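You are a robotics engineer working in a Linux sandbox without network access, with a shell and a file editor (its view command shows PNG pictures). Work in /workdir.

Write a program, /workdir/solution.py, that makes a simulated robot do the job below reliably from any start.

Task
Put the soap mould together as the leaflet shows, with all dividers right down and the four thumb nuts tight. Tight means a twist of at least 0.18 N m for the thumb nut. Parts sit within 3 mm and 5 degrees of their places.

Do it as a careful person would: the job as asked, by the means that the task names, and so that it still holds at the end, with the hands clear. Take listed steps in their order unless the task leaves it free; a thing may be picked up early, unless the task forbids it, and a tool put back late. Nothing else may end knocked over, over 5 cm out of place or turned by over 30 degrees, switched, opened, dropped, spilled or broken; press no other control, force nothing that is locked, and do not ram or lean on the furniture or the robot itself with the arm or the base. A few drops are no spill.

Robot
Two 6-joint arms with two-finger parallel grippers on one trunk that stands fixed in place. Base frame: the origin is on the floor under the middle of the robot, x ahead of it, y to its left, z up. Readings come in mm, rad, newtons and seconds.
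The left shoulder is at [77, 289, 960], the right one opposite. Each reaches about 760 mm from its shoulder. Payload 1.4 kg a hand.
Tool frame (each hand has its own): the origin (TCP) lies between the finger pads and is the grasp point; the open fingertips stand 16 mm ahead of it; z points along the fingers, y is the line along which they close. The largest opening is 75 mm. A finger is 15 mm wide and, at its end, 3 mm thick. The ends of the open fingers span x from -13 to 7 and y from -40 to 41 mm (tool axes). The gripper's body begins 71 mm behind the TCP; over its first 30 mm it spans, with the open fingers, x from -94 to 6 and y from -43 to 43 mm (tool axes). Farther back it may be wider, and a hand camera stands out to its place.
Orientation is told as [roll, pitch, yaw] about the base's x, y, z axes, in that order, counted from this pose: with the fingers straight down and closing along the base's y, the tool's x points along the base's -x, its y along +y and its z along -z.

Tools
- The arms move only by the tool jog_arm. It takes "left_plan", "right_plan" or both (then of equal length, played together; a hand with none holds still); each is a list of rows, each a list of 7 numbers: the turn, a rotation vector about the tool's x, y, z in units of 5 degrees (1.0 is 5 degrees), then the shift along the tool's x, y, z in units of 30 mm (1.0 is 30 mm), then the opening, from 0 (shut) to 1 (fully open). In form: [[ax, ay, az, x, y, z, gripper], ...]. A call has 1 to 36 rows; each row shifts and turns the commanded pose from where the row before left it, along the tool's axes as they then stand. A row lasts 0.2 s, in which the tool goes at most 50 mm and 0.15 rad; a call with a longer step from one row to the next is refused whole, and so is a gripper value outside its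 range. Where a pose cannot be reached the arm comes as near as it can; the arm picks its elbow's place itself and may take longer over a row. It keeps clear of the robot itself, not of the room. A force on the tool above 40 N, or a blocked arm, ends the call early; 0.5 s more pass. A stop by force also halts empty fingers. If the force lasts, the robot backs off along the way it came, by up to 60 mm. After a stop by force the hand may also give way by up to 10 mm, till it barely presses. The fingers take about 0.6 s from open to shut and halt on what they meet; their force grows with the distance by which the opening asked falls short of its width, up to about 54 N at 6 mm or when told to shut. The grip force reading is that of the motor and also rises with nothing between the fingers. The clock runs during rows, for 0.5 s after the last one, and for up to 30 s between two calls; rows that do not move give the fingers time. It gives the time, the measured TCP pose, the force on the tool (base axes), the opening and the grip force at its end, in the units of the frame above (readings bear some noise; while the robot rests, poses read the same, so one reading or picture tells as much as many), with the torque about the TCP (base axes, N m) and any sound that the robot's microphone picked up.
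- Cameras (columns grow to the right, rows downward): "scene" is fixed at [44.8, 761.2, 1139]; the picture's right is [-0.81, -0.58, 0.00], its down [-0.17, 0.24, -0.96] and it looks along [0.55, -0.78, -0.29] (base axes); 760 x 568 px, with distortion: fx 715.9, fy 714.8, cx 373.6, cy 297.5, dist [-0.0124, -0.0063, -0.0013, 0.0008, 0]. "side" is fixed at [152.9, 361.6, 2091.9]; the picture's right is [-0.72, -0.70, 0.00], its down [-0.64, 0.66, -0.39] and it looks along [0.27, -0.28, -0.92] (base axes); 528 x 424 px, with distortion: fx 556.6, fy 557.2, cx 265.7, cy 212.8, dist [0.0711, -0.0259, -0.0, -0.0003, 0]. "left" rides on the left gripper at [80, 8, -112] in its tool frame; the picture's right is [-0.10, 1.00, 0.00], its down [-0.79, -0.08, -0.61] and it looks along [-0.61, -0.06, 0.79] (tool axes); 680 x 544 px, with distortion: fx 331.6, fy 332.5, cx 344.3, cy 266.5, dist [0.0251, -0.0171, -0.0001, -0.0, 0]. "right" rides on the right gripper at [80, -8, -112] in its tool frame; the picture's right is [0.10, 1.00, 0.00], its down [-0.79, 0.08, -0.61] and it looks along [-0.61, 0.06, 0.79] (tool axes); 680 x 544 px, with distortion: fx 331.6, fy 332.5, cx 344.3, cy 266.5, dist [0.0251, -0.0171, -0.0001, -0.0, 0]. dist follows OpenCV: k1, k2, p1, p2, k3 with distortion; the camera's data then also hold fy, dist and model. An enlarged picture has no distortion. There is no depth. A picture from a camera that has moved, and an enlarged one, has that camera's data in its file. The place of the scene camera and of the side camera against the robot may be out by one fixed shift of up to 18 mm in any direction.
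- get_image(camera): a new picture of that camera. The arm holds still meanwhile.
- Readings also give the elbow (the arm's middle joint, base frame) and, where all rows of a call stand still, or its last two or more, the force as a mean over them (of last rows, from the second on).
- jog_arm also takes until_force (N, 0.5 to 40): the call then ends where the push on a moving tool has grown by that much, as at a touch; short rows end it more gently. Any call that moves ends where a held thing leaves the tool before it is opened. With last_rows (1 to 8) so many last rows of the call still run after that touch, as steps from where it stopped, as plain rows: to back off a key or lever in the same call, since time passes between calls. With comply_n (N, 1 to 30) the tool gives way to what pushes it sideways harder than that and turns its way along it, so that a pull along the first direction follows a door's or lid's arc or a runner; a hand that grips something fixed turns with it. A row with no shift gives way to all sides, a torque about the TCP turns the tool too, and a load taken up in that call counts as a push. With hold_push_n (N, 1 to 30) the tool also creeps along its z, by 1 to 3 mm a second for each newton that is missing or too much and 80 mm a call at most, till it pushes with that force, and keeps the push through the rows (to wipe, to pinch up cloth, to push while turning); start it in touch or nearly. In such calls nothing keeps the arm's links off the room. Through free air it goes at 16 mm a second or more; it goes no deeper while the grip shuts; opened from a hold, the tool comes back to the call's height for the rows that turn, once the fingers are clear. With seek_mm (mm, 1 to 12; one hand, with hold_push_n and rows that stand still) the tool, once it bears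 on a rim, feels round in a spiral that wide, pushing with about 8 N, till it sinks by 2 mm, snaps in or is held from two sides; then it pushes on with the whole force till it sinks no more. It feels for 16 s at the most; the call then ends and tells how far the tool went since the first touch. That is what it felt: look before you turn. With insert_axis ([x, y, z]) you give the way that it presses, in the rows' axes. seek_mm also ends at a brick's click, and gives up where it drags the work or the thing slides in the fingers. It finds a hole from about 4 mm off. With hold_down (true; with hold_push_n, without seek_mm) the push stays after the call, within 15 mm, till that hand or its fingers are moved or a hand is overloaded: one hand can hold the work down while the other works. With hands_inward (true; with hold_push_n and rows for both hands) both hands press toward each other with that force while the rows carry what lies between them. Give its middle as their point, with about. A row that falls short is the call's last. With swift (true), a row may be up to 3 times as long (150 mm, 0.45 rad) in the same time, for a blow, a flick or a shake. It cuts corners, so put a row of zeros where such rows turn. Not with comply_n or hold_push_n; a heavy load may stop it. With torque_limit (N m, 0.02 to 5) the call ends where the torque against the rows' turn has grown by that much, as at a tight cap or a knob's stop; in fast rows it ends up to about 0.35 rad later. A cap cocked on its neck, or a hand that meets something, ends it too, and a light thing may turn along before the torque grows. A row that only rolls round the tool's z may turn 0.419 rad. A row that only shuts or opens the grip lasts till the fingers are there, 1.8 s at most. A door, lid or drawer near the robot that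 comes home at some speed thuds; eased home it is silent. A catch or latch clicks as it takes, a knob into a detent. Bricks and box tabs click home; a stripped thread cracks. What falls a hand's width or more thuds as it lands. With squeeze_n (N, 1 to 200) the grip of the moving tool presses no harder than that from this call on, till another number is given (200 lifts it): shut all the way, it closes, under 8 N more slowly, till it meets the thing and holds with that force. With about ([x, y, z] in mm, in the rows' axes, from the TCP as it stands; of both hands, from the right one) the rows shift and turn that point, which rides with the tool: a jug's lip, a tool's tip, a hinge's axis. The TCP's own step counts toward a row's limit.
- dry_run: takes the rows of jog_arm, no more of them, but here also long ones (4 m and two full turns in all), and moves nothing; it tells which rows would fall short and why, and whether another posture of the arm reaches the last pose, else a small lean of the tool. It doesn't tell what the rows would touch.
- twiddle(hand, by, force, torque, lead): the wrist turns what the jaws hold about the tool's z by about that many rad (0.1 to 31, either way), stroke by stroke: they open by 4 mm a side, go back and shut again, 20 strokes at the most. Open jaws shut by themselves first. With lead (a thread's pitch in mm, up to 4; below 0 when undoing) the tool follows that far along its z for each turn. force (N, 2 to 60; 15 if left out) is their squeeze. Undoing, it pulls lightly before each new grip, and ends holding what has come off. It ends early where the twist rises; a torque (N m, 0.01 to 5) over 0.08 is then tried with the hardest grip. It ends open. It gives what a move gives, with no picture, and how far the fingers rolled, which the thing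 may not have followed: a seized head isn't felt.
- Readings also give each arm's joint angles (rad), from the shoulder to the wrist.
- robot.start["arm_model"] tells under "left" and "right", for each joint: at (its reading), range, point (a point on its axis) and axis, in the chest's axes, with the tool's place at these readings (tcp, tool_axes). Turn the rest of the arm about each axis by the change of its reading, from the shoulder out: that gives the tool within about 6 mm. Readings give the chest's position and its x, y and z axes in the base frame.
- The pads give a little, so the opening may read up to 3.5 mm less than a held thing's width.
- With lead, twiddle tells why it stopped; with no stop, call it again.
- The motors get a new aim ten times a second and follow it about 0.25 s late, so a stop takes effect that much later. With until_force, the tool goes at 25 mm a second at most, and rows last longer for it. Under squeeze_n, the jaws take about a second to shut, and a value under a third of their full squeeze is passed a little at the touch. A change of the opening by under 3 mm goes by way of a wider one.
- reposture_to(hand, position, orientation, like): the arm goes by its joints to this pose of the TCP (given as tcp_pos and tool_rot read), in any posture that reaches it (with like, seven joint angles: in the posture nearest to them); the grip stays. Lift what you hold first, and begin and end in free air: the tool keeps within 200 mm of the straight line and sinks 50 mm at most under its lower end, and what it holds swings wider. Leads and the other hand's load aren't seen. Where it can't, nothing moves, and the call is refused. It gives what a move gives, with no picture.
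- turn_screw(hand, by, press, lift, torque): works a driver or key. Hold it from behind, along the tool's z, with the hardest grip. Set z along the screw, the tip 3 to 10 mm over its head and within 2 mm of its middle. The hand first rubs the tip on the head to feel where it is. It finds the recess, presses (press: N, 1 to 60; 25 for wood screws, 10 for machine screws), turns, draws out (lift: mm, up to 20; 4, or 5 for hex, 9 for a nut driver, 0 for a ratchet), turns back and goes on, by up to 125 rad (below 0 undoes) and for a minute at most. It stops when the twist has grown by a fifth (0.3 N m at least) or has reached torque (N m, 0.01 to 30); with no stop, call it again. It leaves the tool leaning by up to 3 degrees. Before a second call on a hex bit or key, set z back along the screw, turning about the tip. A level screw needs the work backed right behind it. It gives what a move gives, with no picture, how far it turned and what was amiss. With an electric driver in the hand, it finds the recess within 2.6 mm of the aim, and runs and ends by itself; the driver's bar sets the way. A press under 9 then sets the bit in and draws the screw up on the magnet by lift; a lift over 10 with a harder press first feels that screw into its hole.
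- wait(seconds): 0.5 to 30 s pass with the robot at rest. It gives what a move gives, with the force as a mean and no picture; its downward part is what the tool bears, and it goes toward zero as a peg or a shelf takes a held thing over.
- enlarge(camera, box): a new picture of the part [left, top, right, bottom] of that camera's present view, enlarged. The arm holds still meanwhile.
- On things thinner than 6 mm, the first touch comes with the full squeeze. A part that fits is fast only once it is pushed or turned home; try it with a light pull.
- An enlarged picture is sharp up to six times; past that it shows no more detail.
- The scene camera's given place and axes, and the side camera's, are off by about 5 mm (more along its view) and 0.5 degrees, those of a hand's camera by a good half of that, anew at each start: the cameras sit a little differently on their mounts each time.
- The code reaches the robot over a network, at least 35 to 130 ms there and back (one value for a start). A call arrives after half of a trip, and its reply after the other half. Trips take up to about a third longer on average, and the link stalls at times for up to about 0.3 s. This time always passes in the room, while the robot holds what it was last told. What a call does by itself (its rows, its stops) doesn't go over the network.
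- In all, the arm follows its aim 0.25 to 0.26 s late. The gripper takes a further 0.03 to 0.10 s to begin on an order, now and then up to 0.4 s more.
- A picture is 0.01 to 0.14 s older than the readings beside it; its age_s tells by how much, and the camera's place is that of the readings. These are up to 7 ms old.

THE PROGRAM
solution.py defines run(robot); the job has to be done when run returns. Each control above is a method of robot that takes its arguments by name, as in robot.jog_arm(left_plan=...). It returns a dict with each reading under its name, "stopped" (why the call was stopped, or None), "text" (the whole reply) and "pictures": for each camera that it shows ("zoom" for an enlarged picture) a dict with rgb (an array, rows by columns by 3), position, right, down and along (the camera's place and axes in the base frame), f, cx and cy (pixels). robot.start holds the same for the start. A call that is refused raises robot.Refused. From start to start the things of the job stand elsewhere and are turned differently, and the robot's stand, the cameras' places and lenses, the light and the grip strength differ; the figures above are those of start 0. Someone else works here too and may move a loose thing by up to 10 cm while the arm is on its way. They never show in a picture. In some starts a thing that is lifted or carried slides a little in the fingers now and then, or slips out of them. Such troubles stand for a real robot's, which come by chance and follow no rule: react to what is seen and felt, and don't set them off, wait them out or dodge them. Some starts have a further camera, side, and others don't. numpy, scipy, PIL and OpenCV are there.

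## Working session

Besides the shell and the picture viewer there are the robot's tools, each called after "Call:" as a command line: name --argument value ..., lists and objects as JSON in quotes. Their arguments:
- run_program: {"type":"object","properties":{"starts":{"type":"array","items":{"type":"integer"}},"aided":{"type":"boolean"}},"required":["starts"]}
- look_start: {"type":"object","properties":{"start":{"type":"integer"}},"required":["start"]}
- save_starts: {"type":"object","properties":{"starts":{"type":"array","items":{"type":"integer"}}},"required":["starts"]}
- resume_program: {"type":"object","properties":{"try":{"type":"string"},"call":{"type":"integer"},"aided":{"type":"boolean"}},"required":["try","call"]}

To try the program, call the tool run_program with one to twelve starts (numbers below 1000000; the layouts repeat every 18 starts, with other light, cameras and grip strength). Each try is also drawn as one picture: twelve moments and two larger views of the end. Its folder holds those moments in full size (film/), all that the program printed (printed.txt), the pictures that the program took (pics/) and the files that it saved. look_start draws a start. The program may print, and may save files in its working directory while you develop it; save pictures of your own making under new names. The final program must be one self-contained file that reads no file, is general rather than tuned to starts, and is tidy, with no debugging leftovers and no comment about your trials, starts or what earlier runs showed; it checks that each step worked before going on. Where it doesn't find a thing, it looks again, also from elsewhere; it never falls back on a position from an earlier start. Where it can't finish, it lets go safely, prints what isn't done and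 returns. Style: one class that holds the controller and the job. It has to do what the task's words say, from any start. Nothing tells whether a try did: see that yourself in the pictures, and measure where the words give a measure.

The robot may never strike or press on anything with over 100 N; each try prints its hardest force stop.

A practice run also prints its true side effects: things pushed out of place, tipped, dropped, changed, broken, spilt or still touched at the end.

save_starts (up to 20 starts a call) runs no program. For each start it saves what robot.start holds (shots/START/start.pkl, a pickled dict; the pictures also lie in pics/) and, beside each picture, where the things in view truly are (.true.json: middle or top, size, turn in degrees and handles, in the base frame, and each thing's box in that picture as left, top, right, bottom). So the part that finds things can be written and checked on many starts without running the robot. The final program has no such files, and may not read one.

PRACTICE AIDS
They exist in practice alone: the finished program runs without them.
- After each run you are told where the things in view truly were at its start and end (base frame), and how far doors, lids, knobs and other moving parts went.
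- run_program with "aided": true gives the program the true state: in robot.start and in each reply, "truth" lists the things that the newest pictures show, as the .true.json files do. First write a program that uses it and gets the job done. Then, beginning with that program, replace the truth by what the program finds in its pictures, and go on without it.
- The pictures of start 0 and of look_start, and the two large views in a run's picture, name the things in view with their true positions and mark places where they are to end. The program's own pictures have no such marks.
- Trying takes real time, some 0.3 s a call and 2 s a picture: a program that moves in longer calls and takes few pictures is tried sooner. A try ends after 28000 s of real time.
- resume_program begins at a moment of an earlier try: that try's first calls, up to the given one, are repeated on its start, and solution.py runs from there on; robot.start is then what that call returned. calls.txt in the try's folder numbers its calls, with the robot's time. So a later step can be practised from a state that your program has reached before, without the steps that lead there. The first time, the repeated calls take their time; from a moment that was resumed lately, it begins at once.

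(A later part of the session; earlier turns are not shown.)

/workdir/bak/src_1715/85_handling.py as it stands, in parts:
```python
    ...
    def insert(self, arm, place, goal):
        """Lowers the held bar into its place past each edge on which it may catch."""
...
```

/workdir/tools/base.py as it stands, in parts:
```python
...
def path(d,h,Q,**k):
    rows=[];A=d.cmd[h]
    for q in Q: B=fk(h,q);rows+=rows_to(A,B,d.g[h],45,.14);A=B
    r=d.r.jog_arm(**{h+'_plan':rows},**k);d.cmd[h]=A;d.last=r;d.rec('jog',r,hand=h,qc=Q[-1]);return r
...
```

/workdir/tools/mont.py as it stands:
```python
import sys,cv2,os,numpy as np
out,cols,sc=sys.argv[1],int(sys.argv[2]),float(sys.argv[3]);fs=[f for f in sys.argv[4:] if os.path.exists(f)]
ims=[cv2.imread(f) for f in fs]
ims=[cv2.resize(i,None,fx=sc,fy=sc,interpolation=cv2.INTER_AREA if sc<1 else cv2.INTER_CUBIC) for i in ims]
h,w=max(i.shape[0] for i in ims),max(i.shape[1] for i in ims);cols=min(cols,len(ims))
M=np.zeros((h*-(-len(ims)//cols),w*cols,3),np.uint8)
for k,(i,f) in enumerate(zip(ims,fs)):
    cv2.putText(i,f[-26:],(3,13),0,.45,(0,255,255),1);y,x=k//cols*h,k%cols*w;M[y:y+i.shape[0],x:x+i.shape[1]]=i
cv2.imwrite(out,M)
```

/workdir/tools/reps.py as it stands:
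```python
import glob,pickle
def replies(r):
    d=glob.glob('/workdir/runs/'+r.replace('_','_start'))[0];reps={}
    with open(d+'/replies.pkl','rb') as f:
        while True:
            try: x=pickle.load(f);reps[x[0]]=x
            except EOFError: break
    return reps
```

```bash
cd /workdir && awk '$1>=404 && $1<=440 && $1+0==$1' runs/029_start87/log.txt | cut -c1-170;  ls runs/029_start87 | grep "^o04[0-3]" | tr '\n' ' '
```

```text
404 1207.4   go r 17 [  4 -13  21 -11   3  -1] [ 160  177 -428  250  -11  -38] [-1.3  0.8  1.3]
405 1212.7   go l 22 [ 6 -8 12 -9 -1 -2] [ 365  184   97 -594 -196   31] [-2.8 -2.1  0.9]
407 1212.7 look right nu 0.89/20 ba 0.88/77 SHAKEN base table right left
407 1212.7 look left nu 0.76/14 en 0.69/83 SHAKEN base table right left
407 1212.7 seen [[7.6, -3.6, 36.3], [7.6, -3.5, 36.1]] [-0.15  0.9  -0.56  0.01 -0.    0.  ]
408 1216.3   go r 9 [  2 -10  18  -7   0   0] [  0  -3  26 -23   0   0] [-1.6  0.3  0.2]
408 1216.3 lowered [18.5 18.5] [0. 0. 0.] [[0.8, 0.7, 18.4], [0.8, 0.8, 18.4]]
410 1216.3 look right nu 0.89/19 ba 0.87/79 SHAKEN base table right left
410 1216.3 look left en 0.68/80 SHAKEN base table right left
410 1216.3 seen [[1.0, -0.5, 15.2], [1.0, -0.5, 15.2]] [-0.23  1.05 -0.66  0.01 -0.   -0.  ]
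411 1220.3   go r 11 [-2  5 14 -7 -2  3] [  0   0  21 -21   0   0] [-1.3 -1.8 -6.4]
411 1220.3 lowered [2.5 2.5] [-0.01  0.03  0.05] [[-1.9, 1.6, 7.4], [-1.9, 1.6, 7.4]]
412 1221.9 pressed [[-1.9, 1.4, 7.0], [-1.9, 1.4, 7.1]]
414 1221.9 look right nu 0.90/20 ba 0.90/80 SHAKEN base table right left
414 1221.9 look left en 0.69/76 SHAKEN base table right left
414 1221.9 seen [[-3.1, 3.3, 9.3], [-3.1, 3.2, 9.4]] [-0.31  1.19 -0.74  0.01 -0.   -0.  ]
414 saved caught
415 1224.7   go r 6 [  1 -29  49 -22   1  -1] [  0   1 -14  13   0   0] [-2.6 -0.8  2. ]
415 1224.7 lowered [18.5 18.5] [ 1.1  -0.93 -0.86] [[-2.1, 1.0, 18.6], [-2.1, 1.1, 18.7]]
416 1228.2   go r 13 [ 0 11  1 -1 -2  2] [  0   1  26 -27   0   0] [-1.3 -0.3 -6. ]
416 1228.2 lowered [2.5 2.5] [ 1.1  -0.93 -0.86] [[0.8, -0.6, 6.7], [0.8, -0.6, 6.8]]
417 1229.8 pressed [[0.9, -0.8, 6.5], [0.9, -0.7, 6.6]]
419 1229.8 look right nu 0.90/20 ba 0.90/77
419 1229.8 look left en 0.71/76
419 1229.8 seen [[0.4, 0.2, 6.4], [0.4, 0.3, 6.4]] [-0.37  1.3  -0.85  0.01 -0.    0.  ]
420 1235.6   go l 22 [ -2   0  21 -20   3   2] [-363 -191  -81  582  196  -32] [ 0.1  1.  -5.3]
421 saved onstud
422 1240.9   go r 10 [  0  17 -15  61 -10  -5] [ -22  245 -479  498 -128 -587] [-12.4  -3.4  -7.1]
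422 1240.9 drifted [13.4   3.75  8.16]
424 1243.1   go r 1 [  2  26 -28  14  -8  -1] [0 0 0 0 0 0] [-0.8  2.4 -5.6]
425 1252.2   go r 20 [ -1  33   2  54 -36   9] [  82  348 -682  756  443 1243] [-16.2  -4.5 -23.1]
425 1252.2 stroke 0.0 0.12 [-1.08 17.7  19.69]
425 1252.2 SETBACK the hand has lost the nut
426 1254.6   go r 7 [  2 -14   8  -8  -3  -6] [  0  16 -74  58   0   0] [0.2 1.9 5.3]
426 saved setback
427 1260.5   go r 23 [ -3  -1 -16   7  -3  -3] [ -38 -104  326 -366 -228 -565] [3.1 0.5 5.5]
428 1260.5 look right ba 0.81/32
428 1260.5 nut 6.199177820688391 (0.8611809776181945, 34) [452.2   62.39] -1.5435192571913992
429 1263.1   go r 7 [ -3   4 -13   8  -1   4] [ -3   8  35 -46   0   2] [ 2.  -0.1  1.3]
430 1266.2   go r 7 [  1  -1 -13  33  -9  -5] [  -2   44  -88  110  -77 -387] [-4.9 -0.6  3.1]
430 1266.2 drifted [ 4.15  0.05 -5.55]
432 1268.3   go r 1 [ 1 12  0  1 -3 -1] [0 0 0 0 0 0] [-1.8  0.1 -6.1]
433 1276.8   go r 14 [  4   5  20 -14 -13  14] [   4   62 -125  159  171  763] [-3.4  3.4 -7.9]
433 1276.8 stroke 0.0 0.1 [4.74 3.88 8.1 ]
433 1276.8 SETBACK the hand has lost the nut
434 1279.1   go r 7 [ 2  8 15 -6 -3 -3] [  0 -27  -9  36   0   0] [-2.8  0.3 -8.5]
434 saved setback
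435 1282.5   go r 10 [ -2  -8 -30  12   2  -4] [   1   11    9  -45  -75 -302] [ 4.7  0.6 12.4]
436 1282.5 look right ba 0.65/75
436 1282.5 nut 7.8076450553511165 (0.7689436967339516, 32) [454.52  64.23] -1.5510257041685398
437 1282.5 look right ba 0.74/76
438 1282.5 look right ba 0.69/76
438 1282.5 nut 7.749094501021453 (0.7954297375326749, 32) [454.94  64.36] -1.5523569766442045
438 1282.5 SETBACK the nut is not on its stud
439 1286.4   go r 6 [  2   6 -26  10   0   3] [  0  11 -45  35   0   0] [1.4 1.9 3.9]
439 saved setback
440 1291.3   go l 20 [  7 -10  23 -24   4   1] [ 438   88 -125    3   66  322] [-0.  -1.7 -2.5]
440 1291.3   go r 20 [  2   6 -15   1   0  11] [  28 -393  355   75   36   98] [2.1 2.5 2. ]
o0407_l.jpg o0407_r.jpg o0410_l.jpg o0410_r.jpg o0414_l.jpg o0414_r.jpg o0419_l.jpg o0419_r.jpg o0428_r.jpg o0436_r.jpg o0437_r.jpg o0438_r.jpg 
```

```bash
cd /workdir && python3 tools/mont.py v/m.jpg 3 0.75 runs/029_start85/o0461_r.jpg runs/029_start85/o0464_l.jpg runs/029_start85/o0465_l.jpg runs/029_start87/o0419_l.jpg runs/029_start87/o0428_r.jpg runs/029_start87/o0436_r.jpg; python3 - <<'EOF'
import sys
sys.path.insert(0,'/workdir/tools')
from reps import replies
import numpy as np
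np.set_printoptions(suppress=True,precision=3,linewidth=200)
R=replies('029_87')
for n in range(416,436):
    x=R[n]; k,a,r=x[-3:]
    if 'right_force' in r: print(n,k,[ (s,len(a[s+'_plan'])) for s in ('left','right') if s+'_plan' in a],np.array(r['right_joint angles'])[[0,1,3,4,5,6]],r['right_tcp_pos'],r['right_force'],r['right_wrist_torque'],r['right_gripper_width'])
EOF
grep -c drifted runs/029_start*/log.txt | tr '\n' ' '
```

```text
416 jog_arm [('right', 14)] [0.489 1.065 0.75  0.949 1.56  0.061] [544.3, -37.1, 847.5] [12.6, 7.8, 1.3] [-0.04, 0.06, -0.05] 24.8
417 jog_arm [('right', 5)] [0.489 1.059 0.761 0.941 1.56  0.061] [544.1, -37.2, 847.3] [14.1, 8.3, 2.1] [-0.15, 0.11, -0.06] 24.8
420 jog_arm [('left', 23)] [0.489 1.058 0.764 0.939 1.56  0.061] [544.0, -37.2, 847.3] [12.0, 7.3, 1.5] [-0.12, 0.07, -0.05] 24.8
421 jog_arm [('right', 2)] [0.492 1.056 0.785 0.927 1.559 0.061] [541.4, -37.0, 842.1] [-2.0, -1.7, -1.7] [0.01, -0.01, 0.03] 36.8
422 jog_arm [('right', 15)] [ 0.398  1.084  0.717  1.063  1.059 -1.302] [559.1, -42.0, 852.0] [-15.0, -4.9, -0.7] [-0.11, -0.07, -0.11] 37.0
423 reposture_to [] [ 0.401  1.121  0.702  1.086  1.061 -1.311] [553.1, -43.1, 835.8] [15.8, 5.4, 0.1] [-0.03, 0.08, 0.06] 36.8
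424 jog_arm [('right', 3)] [ 0.398  1.082  0.73   1.11   1.056 -1.312] [546.6, -47.0, 847.8] [-2.3, -0.2, -4.6] [0.01, -0.13, -0.07] 36.8
425 jog_arm [('right', 23)] [0.59  1.068 0.705 1.066 2.112 1.415] [559.0, -24.6, 866.7] [-8.7, -8.6, 4.0] [0.0, 0.03, 0.12] 0.0
426 jog_arm [('right', 9)] [0.588 1.108 0.536 1.21  2.115 1.422] [558.4, -26.8, 889.0] [-10.1, -8.2, -1.5] [0.05, -0.09, -0.03] 0.0
427 jog_arm [('right', 24)] [0.499 0.716 1.34  0.461 1.567 0.061] [535.2, -37.0, 877.5] [-1.9, 0.0, 3.3] [-0.07, 0.09, -0.09] 43.5
429 jog_arm [('right', 8)] [0.494 0.728 1.449 0.333 1.569 0.063] [532.1, -41.7, 847.0] [-0.7, 1.0, 3.4] [-0.1, 0.1, 0.02] 43.5
430 jog_arm [('right', 11)] [ 0.485  1.105  0.71   1.038  1.365 -0.826] [544.0, -42.1, 835.7] [-13.5, -7.4, -2.5] [-0.04, -0.14, -0.07] 37.4
431 reposture_to [] [ 0.489  1.115  0.705  1.052  1.365 -0.831] [540.5, -42.4, 830.7] [6.7, 2.9, -0.7] [-0.08, 0.08, 0.04] 37.2
432 jog_arm [('right', 3)] [ 0.489  1.091  0.693  1.073  1.36  -0.831] [540.9, -41.2, 847.0] [0.2, 0.5, -3.4] [-0.01, -0.09, -0.03] 37.2
433 jog_arm [('right', 17)] [0.494 1.093 0.675 1.086 1.778 0.93 ] [544.4, -38.5, 851.3] [-8.7, -5.3, 3.6] [0.0, 0.05, 0.1] 0.0
434 jog_arm [('right', 8)] [0.492 1.004 0.654 1.178 1.782 0.932] [536.3, -44.6, 899.0] [6.3, 4.0, -1.6] [0.03, -0.1, -0.02] 0.0
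435 jog_arm [('right', 12)] [0.497 1.045 0.709 1.037 1.562 0.061] [533.8, -38.0, 865.7] [-3.4, -3.3, 0.6] [-0.09, 0.03, -0.08] 43.5
runs/029_start84/log.txt:1 runs/029_start85/log.txt:0 runs/029_start86/log.txt:4 runs/029_start87/log.txt:6 runs/029_start88/log.txt:5 runs/029_start89/log.txt:4 runs/029_start90/log.txt:20 runs/029_start91/log.txt:2 runs/029_start92/log.txt:9 runs/029_start93/log.txt:35 runs/029_start94/log.txt:5 runs/029_start95/log.txt:4 
```

View /workdir/v/m.jpg

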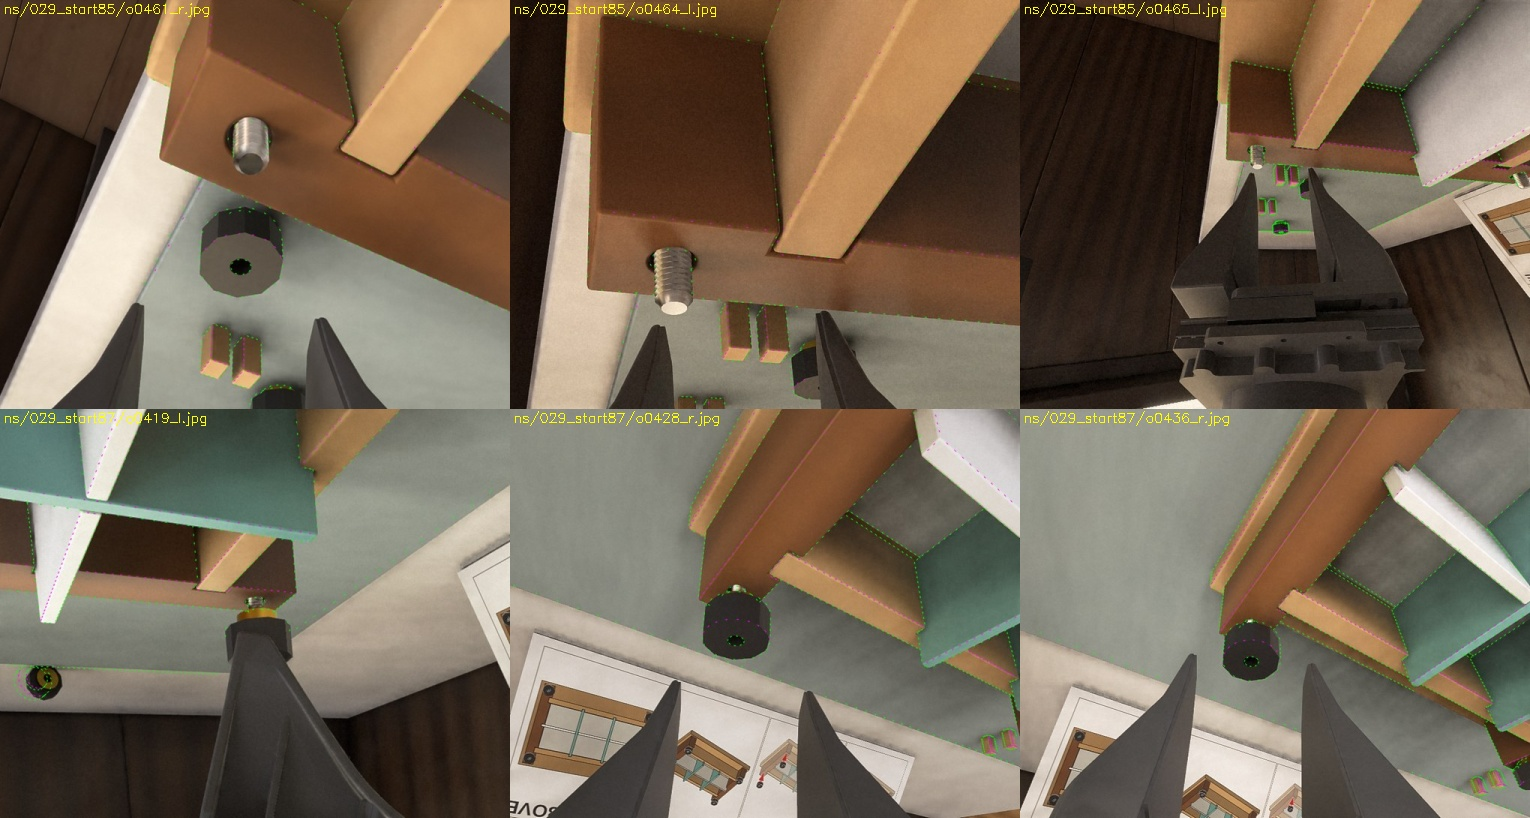

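```bash
cd /workdir && wc -l src/* && cat src/87_nuts*
```

```text
   581 src/10_geometry.py
   154 src/20_state.py
   219 src/30_vision.py
   232 src/40_finding.py
   207 src/50_motion.py
   103 src/60_survey.py
   143 src/70_base.py
   173 src/80_planning.py
   160 src/85_handling.py
   179 src/86_fitting.py
   143 src/87_nuts.py
   170 src/90_job.py
  2464 total

    # ------------------------------------------------------------------------ the nuts

    def stroke_angles(self, arm, seat, tools):
        """For holds of a nut on its seat: the turns about the stud, and which of them a stroke spans."""
        outward = seat[:3, 3] - arm.links[0]
        middle = np.arctan2(outward[1], outward[0]) - heading(seat) - np.arctan2(-tools[:, 1, 0], -tools[:, 0, 0])
        angles = middle[:, None] + np.linspace(2.1, -2.1, 43)
        turns = np.tile(np.eye(4), (*angles.shape, 1, 1))
        turns[..., :3, :3] = Rotation.from_rotvec(angles.reshape(-1, 1) * Z).as_matrix().reshape(*angles.shape, 3, 3)
        poses = seat @ turns @ tools[:, None]
        free = self.strain(arm, poses, shifted(poses, 12 * Z)) < 0.4
        free[:, 21] &= self.reach(arm, poses[:, 21], 45) < 1.1
        return angles, np.c_[np.cumprod(free[:, 21::-1], 1)[:, :0:-1], np.cumprod(free[:, 21:], 1)] > 0

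    def screwing_costs(self, arm, place, tools):
        seat = self.pose(self.base) @ place
        angles, spanned = self.stroke_angles(arm, seat, tools)
        costs = np.where(spanned.sum(1) > 12, 30 / (spanned.sum(1) + 1), np.inf)
        costs += 20 * np.maximum(0, tools[:, 2, 2] + 0.82)  # a hand that leans far needs wide swings
        return costs, np.array([seat @ frame(rotation=turn(Z, angle)) for angle in angles[:, 21]])

    @staticmethod
    def lift_of(nut):
        return nut.T[2, 3] - nut.place[2, 3]

    def swing(self, arm, nut, hold, start, end, sinking=0.0, speed=0.135, **options):
        """Works the fingers, then turns the hand about a nut from one angle to another."""
        seat = self.pose(self.base) @ nut.place @ frame(self.lift_of(nut) * Z)
        shares = np.linspace(0, 1, int(abs(end - start) / speed) + 2)[1:]
        poses = [seat @ frame(-share * sinking * Z, turn(Z, start + share * (end - start))) @ hold
                 for share in shares]
        self.follow({arm: [self.joints(arm, pose) for pose in poses]}, pause=True, **options)

    def bearing(self, arm, nut, hold, near):
        """The angle about the stud at which the hand stands."""
        return near + wrapped(heading(inverse(self.pose(self.base) @ nut.place) @ arm.T @ inverse(hold)) - near)

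    def swing_back(self, arm, nut, hold, middle, angle):
        """Turns the open hand to an angle; where its aim has drifted off the nut, sets that anew."""
        arm.opening = NUT_OPENING
        self.swing(arm, nut, hold, self.bearing(arm, nut, hold, middle), angle)
        seat = self.pose(self.base) @ nut.place @ frame(self.lift_of(nut) * Z)
        if np.linalg.norm((arm.T @ inverse(hold) - seat)[:3, 3]) > 5:
            self.note('drifted', (arm.T @ inverse(hold) - seat)[:3, 3])
            self.regain(arm)
            self.swing(arm, nut, hold, self.bearing(arm, nut, hold, middle), angle)

    def look_at_nut(self, arm, nut):
        """Measures how high a nut is on its stud, and where the turning has taken the base."""
        lift = self.lift_of(nut)
        for again in (False, True):
            if again:
                self.loosen(self.base, [7, 7, 0, 0, 0, 0.04])
                self.check_mould([self.look(arm, parts=self.mould()).seen])
            seat = self.pose(self.base) @ nut.place
            self.put(nut, self.base, shifted(seat, lift * Z), [0.3, 0.3, 2, 0.02, 0.02, 0.001])
            self.loosen(self.base, [1.5, 1.5, 0, 0, 0, 0.008])
            seen = self.look(arm, carry(seat, corners((-60, -60, -40), (60, 60, 45))), self.mould()).seen
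            self.note('nut', self.lift_of(nut), seen[nut], self.pose(self.base)[:2, 3], heading(self.pose(self.base)))
            if seen[nut][0] > 0.5 - 0.1 * again and self.lift_of(nut) < 7.5:
                return
        nut.known, nut.place = False, None
        raise Setback('the nut is not on its stud')

    def run_down(self, arm, nut, hold, first, last, torque):
        """Turns a nut by up to five strokes between two angles; tells whether it came to resist."""
        sinking = (first - last) / (2 * np.pi)
        for _ in range(int(np.clip(self.lift_of(nut) / sinking + 1.6, 1, 5))):
            self.swing_back(arm, nut, hold, (first + last) / 2, first)
            arm.opening, sunk = 0, np.clip(self.lift_of(nut), 0, sinking)
            try:
                self.swing(arm, nut, hold, first, last, sunk, squeeze_n=22, torque_limit=torque,
                           force=-1.5 * (self.lift_of(nut) > 5) * Z)
            except Stop:
                self.note('stopped', arm.width, self.lift_of(nut), self.bearing(arm, nut, hold, (first + last) / 2) - first)
                return True
            self.note('stroke', arm.width, self.reply[arm.name + '_wrist_torque'][2], (self.relative(arm, self.base) @ inverse(hold))[:3, 3] - nut.T[:3, 3])
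            if arm.width < 20:
                raise Setback('the hand has lost the nut')
            nut.T = shifted(nut.T, -sunk * Z)
        return False

    def tighten(self, arm, nut, hold, angle):
        """Turns a seated nut on with a firm grip; tells whether it came to resist enough.

        The same turn with open fingers first tells how much of the torque read is friction.
        """
        readings = []
        for step in range(-3, 10):
            arm.opening = NUT_OPENING * (step < 0)
            self.swing(arm, nut, hold, angle - 0.06 * step, angle - 0.06 * (step + 1), 0, 0.025, squeeze_n=200)
            readings.append(self.reply[arm.name + '_wrist_torque'][2])
            twist = np.mean(readings[-3:]) - np.clip(np.mean(readings[:3]), 0.08, 0.2)
            self.note('tighten', readings[-1], round(twist, 2), arm.width, round(heading(self.relative(arm, self.base) @ inverse(hold)), 3), (1000 * (arm.aim - arm.q)).round())
            if twist > TIGHT or step > 2 and twist < 0.08:
                break
        self.grip(arm, 0)
        self.grip(arm, NUT_OPENING)
        return twist > TIGHT - 0.03

    def screw(self, arm, nut):
        """Runs a nut down its stud till it resists, then tightens it."""
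        endings = self.endings(nut, nut.place)[arm]
        if endings.min() == np.inf:
            raise Setback('the stud is out of reach')
        hold = HOLDS['nut'].tools[endings.argmin()]
        angles, spanned = self.stroke_angles(arm, self.pose(self.base) @ nut.place, hold[None])
        first, last = angles[spanned][[0, -1]]
        middle = np.clip(angles[0, 21], last + 0.65, first - 0.3)
        torque = 0.09
        for _ in range(14):
            before = self.lift_of(nut)
            resists = self.run_down(arm, nut, hold, first, last, torque)
            torque += 0.04 * resists  # it may have been the friction of a joint that turns back
            self.swing_back(arm, nut, hold, middle, middle + 0.3)
            self.look_at_nut(arm, nut)
            if self.lift_of(nut) < (3.2 if resists or self.lift_of(nut) > before - 0.25 else 0):
                nut.done = self.tighten(arm, nut, hold, middle)
                if nut.done:
                    break
        self.withdraw(arm, NUT_OPENING)
        if not nut.done:
            raise Setback('a nut does not get tight')

    def screwer(self, nut, present=None):
        """The arm that turns a nut best, and its hold; it shouldn't have to reach across."""
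        endings, aside = self.endings(nut, nut.place), self.pose(nut)[1, 3]
        costs = {arm: endings[arm].min() + max(0, -arm.side * aside) / 60 - 0.8 * (arm is present)
                 for arm in self.arms}
        arm = min(costs, key=costs.get)
        return arm, HOLDS['nut'].tools[endings[arm].argmin()]

    def return_to_nut(self, nut):
        """Brings a hand down around a nut that is on its stud already; gives that hand."""
        arm, hold = self.screwer(nut)
        turned = inverse(self.pose(self.base)) @ self.screwing_costs(arm, nut.place, hold[None])[1][0]
        self.park(self.other(arm))
        arm.opening = NUT_OPENING + 6
        self.travel(arm, shifted(self.pose(self.base) @ turned, 40 * Z) @ hold)
        self.look_at_nut(arm, nut)
        self.line(arm, shifted(self.pose(self.base) @ turned, self.lift_of(nut) * Z) @ hold, 8)
        return arm
```

```bash
cd /workdir && cat src/85_handling* src/90_job*
```

```text
    # ------------------------------------------------------------------------ picking up and putting down

    def confirm(self, arm, part):
        """Looks at a part from close by, or else searches for it; tells whether it lies as was thought."""
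        pose, nut = self.pose(part), part.name == 'nut'
        self.loosen(part, [2, 2, 1, 0.05, 0.05, 0] if nut else [0.7, 0.7, 0.2, 0.01, 0.003, 0.01])
        view = self.look(arm, pose[:3, 3] + corners((-45, -45, 0), (45, 45, 0)) if nut else None)
        share, count = self.reconsider(part, view) if nut else view.seen[part]
        if share < 0.87 and abs(shift := self.best_shift(part, [view])) > 3:
            self.restart(part, self.pose(part) @ frame(shift * X))
            share, count = self.agreement(self.fit([view], [part]), part)
        if share < 0.6 or count < 10:
            part.known, part.place = False, None
            self.find_part(part, [self.look(arm)])
            raise Setback('the %s is not where it was' % part.name)
        part.doubted, change = False, step_between(pose, self.pose(part))
        return np.linalg.norm(change[:3]) < 12 and np.linalg.norm(change[3:5 if nut else 6]) < (0.4 if nut else 0.15)

    def reconsider(self, nut, view):
        """Tries every way in which a nut may rest on a close view; gives how well the best agrees."""
        pose = self.pose(nut)
        floor = self.floor(pose[:3, 3])[0]
        trials = [self.trial(nut, [view], each) for each in [pose, *resting('nut', *pose[:2, 3], floor)]]
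        self.note('reconsider', np.array([trial.merit for trial in trials]), np.array([np.degrees(np.arccos(trial.pose[2, 2])) for trial in trials]).astype(int))
        best = max(trials, key=lambda trial: trial.merit)
        if best.merit < trials[0].merit + 0.03 or best.pose[:3, 2] @ trials[0].pose[:3, 2] > 0.97:
            best = trials[0]
        self.restart(nut, best.pose)
        if best.pose[2, 2] > 0.99 and abs(best.pose[2, 3] - floor - 8.5) < 4:
            level = frame([*best.pose[:2, 3], floor + 8.5], turn(Z, heading(best.pose)))
            self.impose(nut, None, level, [9, 9, 0.4, 0.01, 0.01, 1])
        return self.agreement(self.fit([view], [nut]), nut)

    def in_hand(self, arm, pose, slide, swivel):
        """Sets the held part's pose, which the pads fix but for a slide and a turn between them."""
        part, closing = arm.holding, np.eye(3)[abs(pose[1, :3]).argmax()]
        spread = np.r_[np.where(closing, 0.5, slide), np.where(closing, swivel, 0.02)]
        if part.name == 'nut':
            spread = np.r_[[min(slide, 1.5)] * 3, swivel, swivel, 0.001]
        self.put(part, arm, arm.T @ pose, spread)

    def check_hold(self, arm):
        if abs(arm.width - arm.take.width) > (3 if arm.take.width < 8 else 4.5):
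            raise Setback('the %s has slipped' % arm.holding.name)

    def straddle(self, take, goal):
        """Goes in from a hover till the open fingers are around the part."""
        arm = take.arm
        for attempt in range(3):
            if attempt:
                self.line(arm, goal @ frame(-45 * Z), 14)
            self.line(arm, goal @ frame(-26 * Z), 5, learn=0.8)
            miss = abs(step_between(arm.T, goal)[:2])
            if np.all(miss < np.multiply((2.5, 1.5), 1 + attempt / 2)):
                break
        if np.any(miss > (9, max(4, (take.opening - take.width - take.excess) / 2 - 1.5))):
            raise Setback('the hand does not get to the %s' % take.part.name)
        self.line(arm, goal, 6, learn=0.6)

    def grasp(self, take, goal):
        """Shuts the fingers on a part and tells whether they met it."""
        arm = take.arm
        self.straddle(take, goal)
        self.grip(arm, 0)
        self.note('gripped', arm.width, step_between(goal, arm.T))
        if not max(-4.5, 2 - take.width) < arm.width - take.width < min(take.width / 8 + 0.6, 3) + take.excess:
            self.withdraw(arm, take.opening)
            return False
        arm.holding, arm.take = take.part, take
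        self.in_hand(arm, shifted(inverse(take.hold), step_between(arm.T, goal)[:3] * [1, 0, 1]), 2.5, 0.05)
        return True

    @contextlib.contextmanager
    def trying(self, take):
        """Notes a hold as a poor one unless what is done with it succeeds."""
        self.misses.append(self.pose(take.part) @ take.on_part)
        yield
        self.misses.pop()

    def approach(self, take):
        """Brings the open hand to a hover over a part and makes sure of where that lies."""
        arm, part, hover = take.arm, take.part, take.on_part @ frame(-45 * Z)
        self.park(self.other(arm))
        arm.opening = take.opening
        with self.trying(take):
            self.travel(arm, self.pose(part) @ hover)
        for again in (False, True):
            if not self.confirm(arm, part):
                raise Setback('the %s lies otherwise than it seemed to' % part.name)
            if again or np.linalg.norm(step_between(arm.T, self.pose(part) @ hover)[:2]) < 8:
                break
            self.line(arm, self.pose(part) @ hover, 8)

    def pick(self, take):
        arm, part = take.arm, take.part
        self.approach(take)
        part.done = part.parent is self.base and part.name != 'nut' and self.sits(part)
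        if not part.done:
            with self.trying(take):
                self.lift(arm, part, take)

    def lift(self, arm, part, take):
        goal = self.pose(part) @ take.on_part
        if self.clearance(goal, take.opening, self.obstacles(arm, [part])) < 0.5:
            raise Setback('something stands too near the %s' % part.name)
        if not self.grasp(take, shifted(goal, -1.5 * (take.width > 45) * Z)):  # a flat divider is thin
            part.known, part.place = False, None
            raise Setback('the hand missed the %s' % part.name)
        start, rise, part.place = arm.T, 36 if part.place is None else 66, None
        self.rise(arm, rise)
        self.note('risen', rise, arm.T[2, 3] - start[2, 3])
        self.loosen(self.ground, [1, 1, 0, 0, 0, 0.002])
        self.check_hold(arm)
        if arm.T[2, 3] < start[2, 3] + rise / 2:
            self.line(arm, start, 7)
            self.restart(part, self.pose(part))
            self.withdraw(arm, take.opening)
            raise Setback('the %s is stuck' % part.name)

    def rise(self, arm, height):
        """Lifts the hand, drawing it in as far as the arm's reach and the wall ask for."""
        inward = unit((arm.links[0] - arm.T[:3, 3]) * [1, 1, 0])
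        leftward = np.clip(5 - self.wall_gap(arm.T, carry(arm.T, CAMERA)), 0, 40) * Y
        goals = [shifted(arm.T, height * (Z + share * inward) + leftward) for share in (0, 0.3, 0.7, 1.5)]
        self.line(arm, next((goal for goal in goals if self.strain(arm, goal) < np.inf), goals[0]), 12)

    def withdraw(self, arm, opening):
        arm.holding = None
        self.grip(arm, min(opening, OPENING))
        self.line(arm, arm.T @ frame(-45 * Z), 14)

    def set_down(self, arm, spot, opening):
        part = arm.holding
        self.travel(arm, shifted(spot, 28 * Z) @ inverse(part.T))
        self.check_hold(arm)
        self.line(arm, shifted(spot, -2 * Z) @ inverse(part.T), 7)
        if np.linalg.norm(self.pose(part)[:3, 3] - spot[:3, 3]) > 10:
            raise Setback('the %s does not come down' % part.name)
        pose = frame([*self.pose(part)[:2, 3], spot[2, 3]], spot[:3, :3])
        self.put(part, self.ground, pose, [4, 2, 0.5, 0.01, 0.01, 0.03])
        self.withdraw(arm, opening)
        self.confirm(arm, part)

    def hand_over(self, giver, pose, take):
        """Offers the held part at a pose in the air, where the other hand takes it."""
        part, taker = giver.holding, take.arm
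        self.travel(giver, pose @ inverse(part.T))
        taker.opening = take.opening
        self.travel(taker, self.pose(part) @ take.hold @ frame(-50 * Z))
        self.check_hold(giver)
        self.in_hand(giver, part.T, 4, 0.07)
        share, count = self.look(taker, parts=[part]).seen[part]
        self.look(giver, parts=[part])
        self.save('offer')
        if share < 0.45 or count < 8 or not self.grasp(take, self.pose(part) @ take.hold):
            raise Setback('the %s could not be handed over' % part.name)
        self.withdraw(giver, giver.width + 12)
        self.park(giver)
        self.check_hold(taker)

    # ------------------------------------------------------------------------ the job

    def install(self, arm, place, goal):
        part = arm.holding
        watchers = self.engage(arm, place, goal)
        if part.name != 'nut':
            return self.seat(arm, watchers)
        self.park(self.other(arm))
        self.attach(part, self.base)
        arm.holding = None
        self.grip(arm, NUT_OPENING)
        self.save('onstud')
        if self.screwer(part, arm)[0] is arm:
            self.screw(arm, part)
        else:
            self.withdraw(arm, NUT_OPENING)

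    def deliver(self, arm, place):
        """Brings the held part to its place, or to where it can be taken with a better hold."""
        part, take = arm.holding, arm.take
        take.hold, take.tries = inverse(part.T), take.tries + 1
        cost, goal = self.placing_costs(arm, part, place, take.hold[None])
        if take.direct and cost[0] < np.inf and take.tries < 4:
            return self.install(arm, place, goal[0])
        self.park(self.other(arm))
        part.place, endings = None, self.endings(part, place)
        if take.tries < 6 and (stop := self.stopover(take, self.spots(part), endings)):
            return self.set_down(arm, *stop[1:])
        if take.tries < 8 and (meeting := self.meeting(take, endings)):
            return self.hand_over(arm, *meeting[1:])
        return self.put_back(arm)

    def put_back(self, arm):
        """Lays the held part on a free spot, or where it came from, and lets go."""
        part, cloud = arm.holding, self.obstacles(arm, parked=True)
        self.park(self.other(arm))
        spots, hold = (self.spots(part)[:, None] @ SYMMETRIES[part.name]).reshape(-1, 4, 4), inverse(part.T)
        if arm.take.origin is not None:
            spots = np.vstack([spots, arm.take.origin[None]])
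        for index in cheapest(self.reach(arm, spots @ hold, 30), 60):
            opening = self.opening_for(spots[index] @ hold, arm.width, cloud)
            if opening:
                return self.set_down(arm, spots[index], opening)
        raise Setback('there is no room for the %s' % part.name)

    def let_down(self, arm):
        """Lowers the held part softly onto whatever is below it and lets go."""
        outline = carry(self.pose(arm.holding), arm.holding.shape.corners)
        with contextlib.suppress(Setback):
            self.line(arm, shifted(arm.T, (self.floor(outline) - outline[:, 2]).max() * Z), 5, until_force=15)
        self.withdraw(arm, arm.width + 14)

    def next_place(self):
        """The kind of part that the leaflet asks for next and its place, or None."""
        for kind, places in PLACES.items():
            free = [place for place in places if not any(part.done and part.place is place for part in self.kit)]
            if free:
                order = np.array([-0.1, -1 if kind == 'nut' else 1, 0])
                return kind, min(free, key=lambda place: carry(self.pose(self.base), place[:3, 3]) @ order)
        return None

    def search(self):
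        """Looks again, each time from other outlooks, for whatever is missing or in doubt."""
        for part in self.kit:
            if part.doubted and not part.done:
                part.known = part.doubted = False
        self.survey(SEARCHES[self.searches % len(SEARCHES)])
        self.searches += 1
        self.show()

    def audit(self):
        """Looks the finished mould over with both hands; tells whether all is still in its place."""
        for arm in self.arms:
            arm.opening = 0
        self.travel_both({arm: OUTLOOKS[0] for arm in self.arms})
        bounds = carry(self.pose(self.base), self.base.shape.corners)
        self.loosen(self.base, [3, 3, 0, 0, 0, 0.02])
        seen = [self.look(arm, bounds, self.mould()).seen for arm in self.arms]
        self.note('audit', [[(part.name[:2], round(s[0], 2), s[1]) for part, s in each.items()] for each in seen])
        for part in self.kit:
            if all(each[part][0] < 0.3 < 0.6 < each[self.base][0] and each[part][1] > 12 for each in seen):
                part.known, part.done, part.place = False, False, None
        return all(part.done for part in self.kit)

    def advance(self):
        """Does the next thing that the job asks for; tells whether there was one."""
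        if self.next_place() is None:
            return not self.audit()
        kind, place = self.next_place()
        parts = [part for part in self.kit if part.name == kind and part.known and not part.done]
        missing = [part for part in self.kit if not part.done and (part.doubted or not part.known)
                   and (part.name != 'nut' or kind == 'nut')]
        holder = next((arm for arm in self.arms if arm.holding), None)
        started = [part for part in parts if kind == 'nut' and part.place is not None]
        if holder and self.base.known and holder.holding.name == kind:
            self.deliver(holder, place)
        elif holder:
            self.put_back(holder)
        elif not (self.base.known and self.board.known and parts) or missing and self.searches < 1 + (kind == 'end'):
            if self.searches > 5:
                raise Setback('the %s cannot be found' % (kind if self.board.known else 'base'))
            self.search()
        elif self.base_astray():
            self.draw_base()
        elif by := self.board_astray(kind):
            self.slide_board(by)
        elif started:
            self.screw(self.return_to_nut(started[0]), started[0])
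        else:
            take = self.plan(parts, place)
            if take is None:
                for part in parts:
                    part.doubted, self.searches = True, 0
                raise Setback('the %s cannot be reached' % kind)
            self.note('plan', kind, take.arm, take.direct, round(take.cost, 1), round(take.excess, 1), (take.hold @ [0, 0, 8, 1])[:3], np.arcsin(take.hold[0, 2]))
            self.pick(take)
            self.searches = 0
        return True

    def recover(self):
        """Gets the hands free of the work and of each other after a setback, and notes what they have lost."""
        self.drop_views()
        for arm in sorted(self.arms, key=lambda arm: -arm.T[2, 3]):
            part, other = arm.holding, self.other(arm)
            if part and abs(arm.width - arm.take.width) > 3 + arm.take.excess * (arm.width > arm.take.width):
                self.restart(part, self.pose(part))
                part.known, part.place, arm.holding = False, None, None
            with contextlib.suppress(Setback):
                if not arm.holding and arm.opening == 0 and arm.width > 2:
                    self.grip(arm, min(arm.width + 12, OPENING))
                if arm.T[2, 3] < BOARD + 120:
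                    self.rise(arm, min(60, BOARD + 130 - arm.T[2, 3]))
                elif not arm.holding and self.clearance(arm.T, arm.width, self.berth(other, other.q)) < 20:
                    self.line(arm, shifted(arm.T, 50 * arm.side * Y + 15 * Z), 20)
                if arm.holding:
                    self.grip(arm, 0)

    def run(self):
        """Goes on step by step, and after each setback from what is then seen, till all is done."""
        setbacks = 0
        while setbacks < PATIENCE:
            try:
                if not self.advance():
                    break
                self.save('step')
            except self.troubles as setback:
                print('Setback:', setback)
                self.note('SETBACK', setback, *[traceback.format_exc()] * (not isinstance(setback, Setback)))
                setbacks += 1
                with contextlib.suppress(*self.troubles):
                    self.recover()
                self.save('setback')
        self.finish()

    def finish(self):
        """Lets go of everything, takes the hands away and tells what isn't done."""
        for arm, release in itertools.product(self.arms, (self.put_back, self.put_back, self.let_down)):
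            with contextlib.suppress(*self.troubles):
                if arm.holding:
                    release(arm)
        with contextlib.suppress(*self.troubles):
            self.recover()
            self.park(*self.arms)
        undone = [part.name for part in self.kit if not part.done]
        print('Not in place: ' + ', '.join(undone) if undone else 'The mould is assembled and its nuts are tight.')


def run(robot):
    MouldAssembler(robot).run()
```

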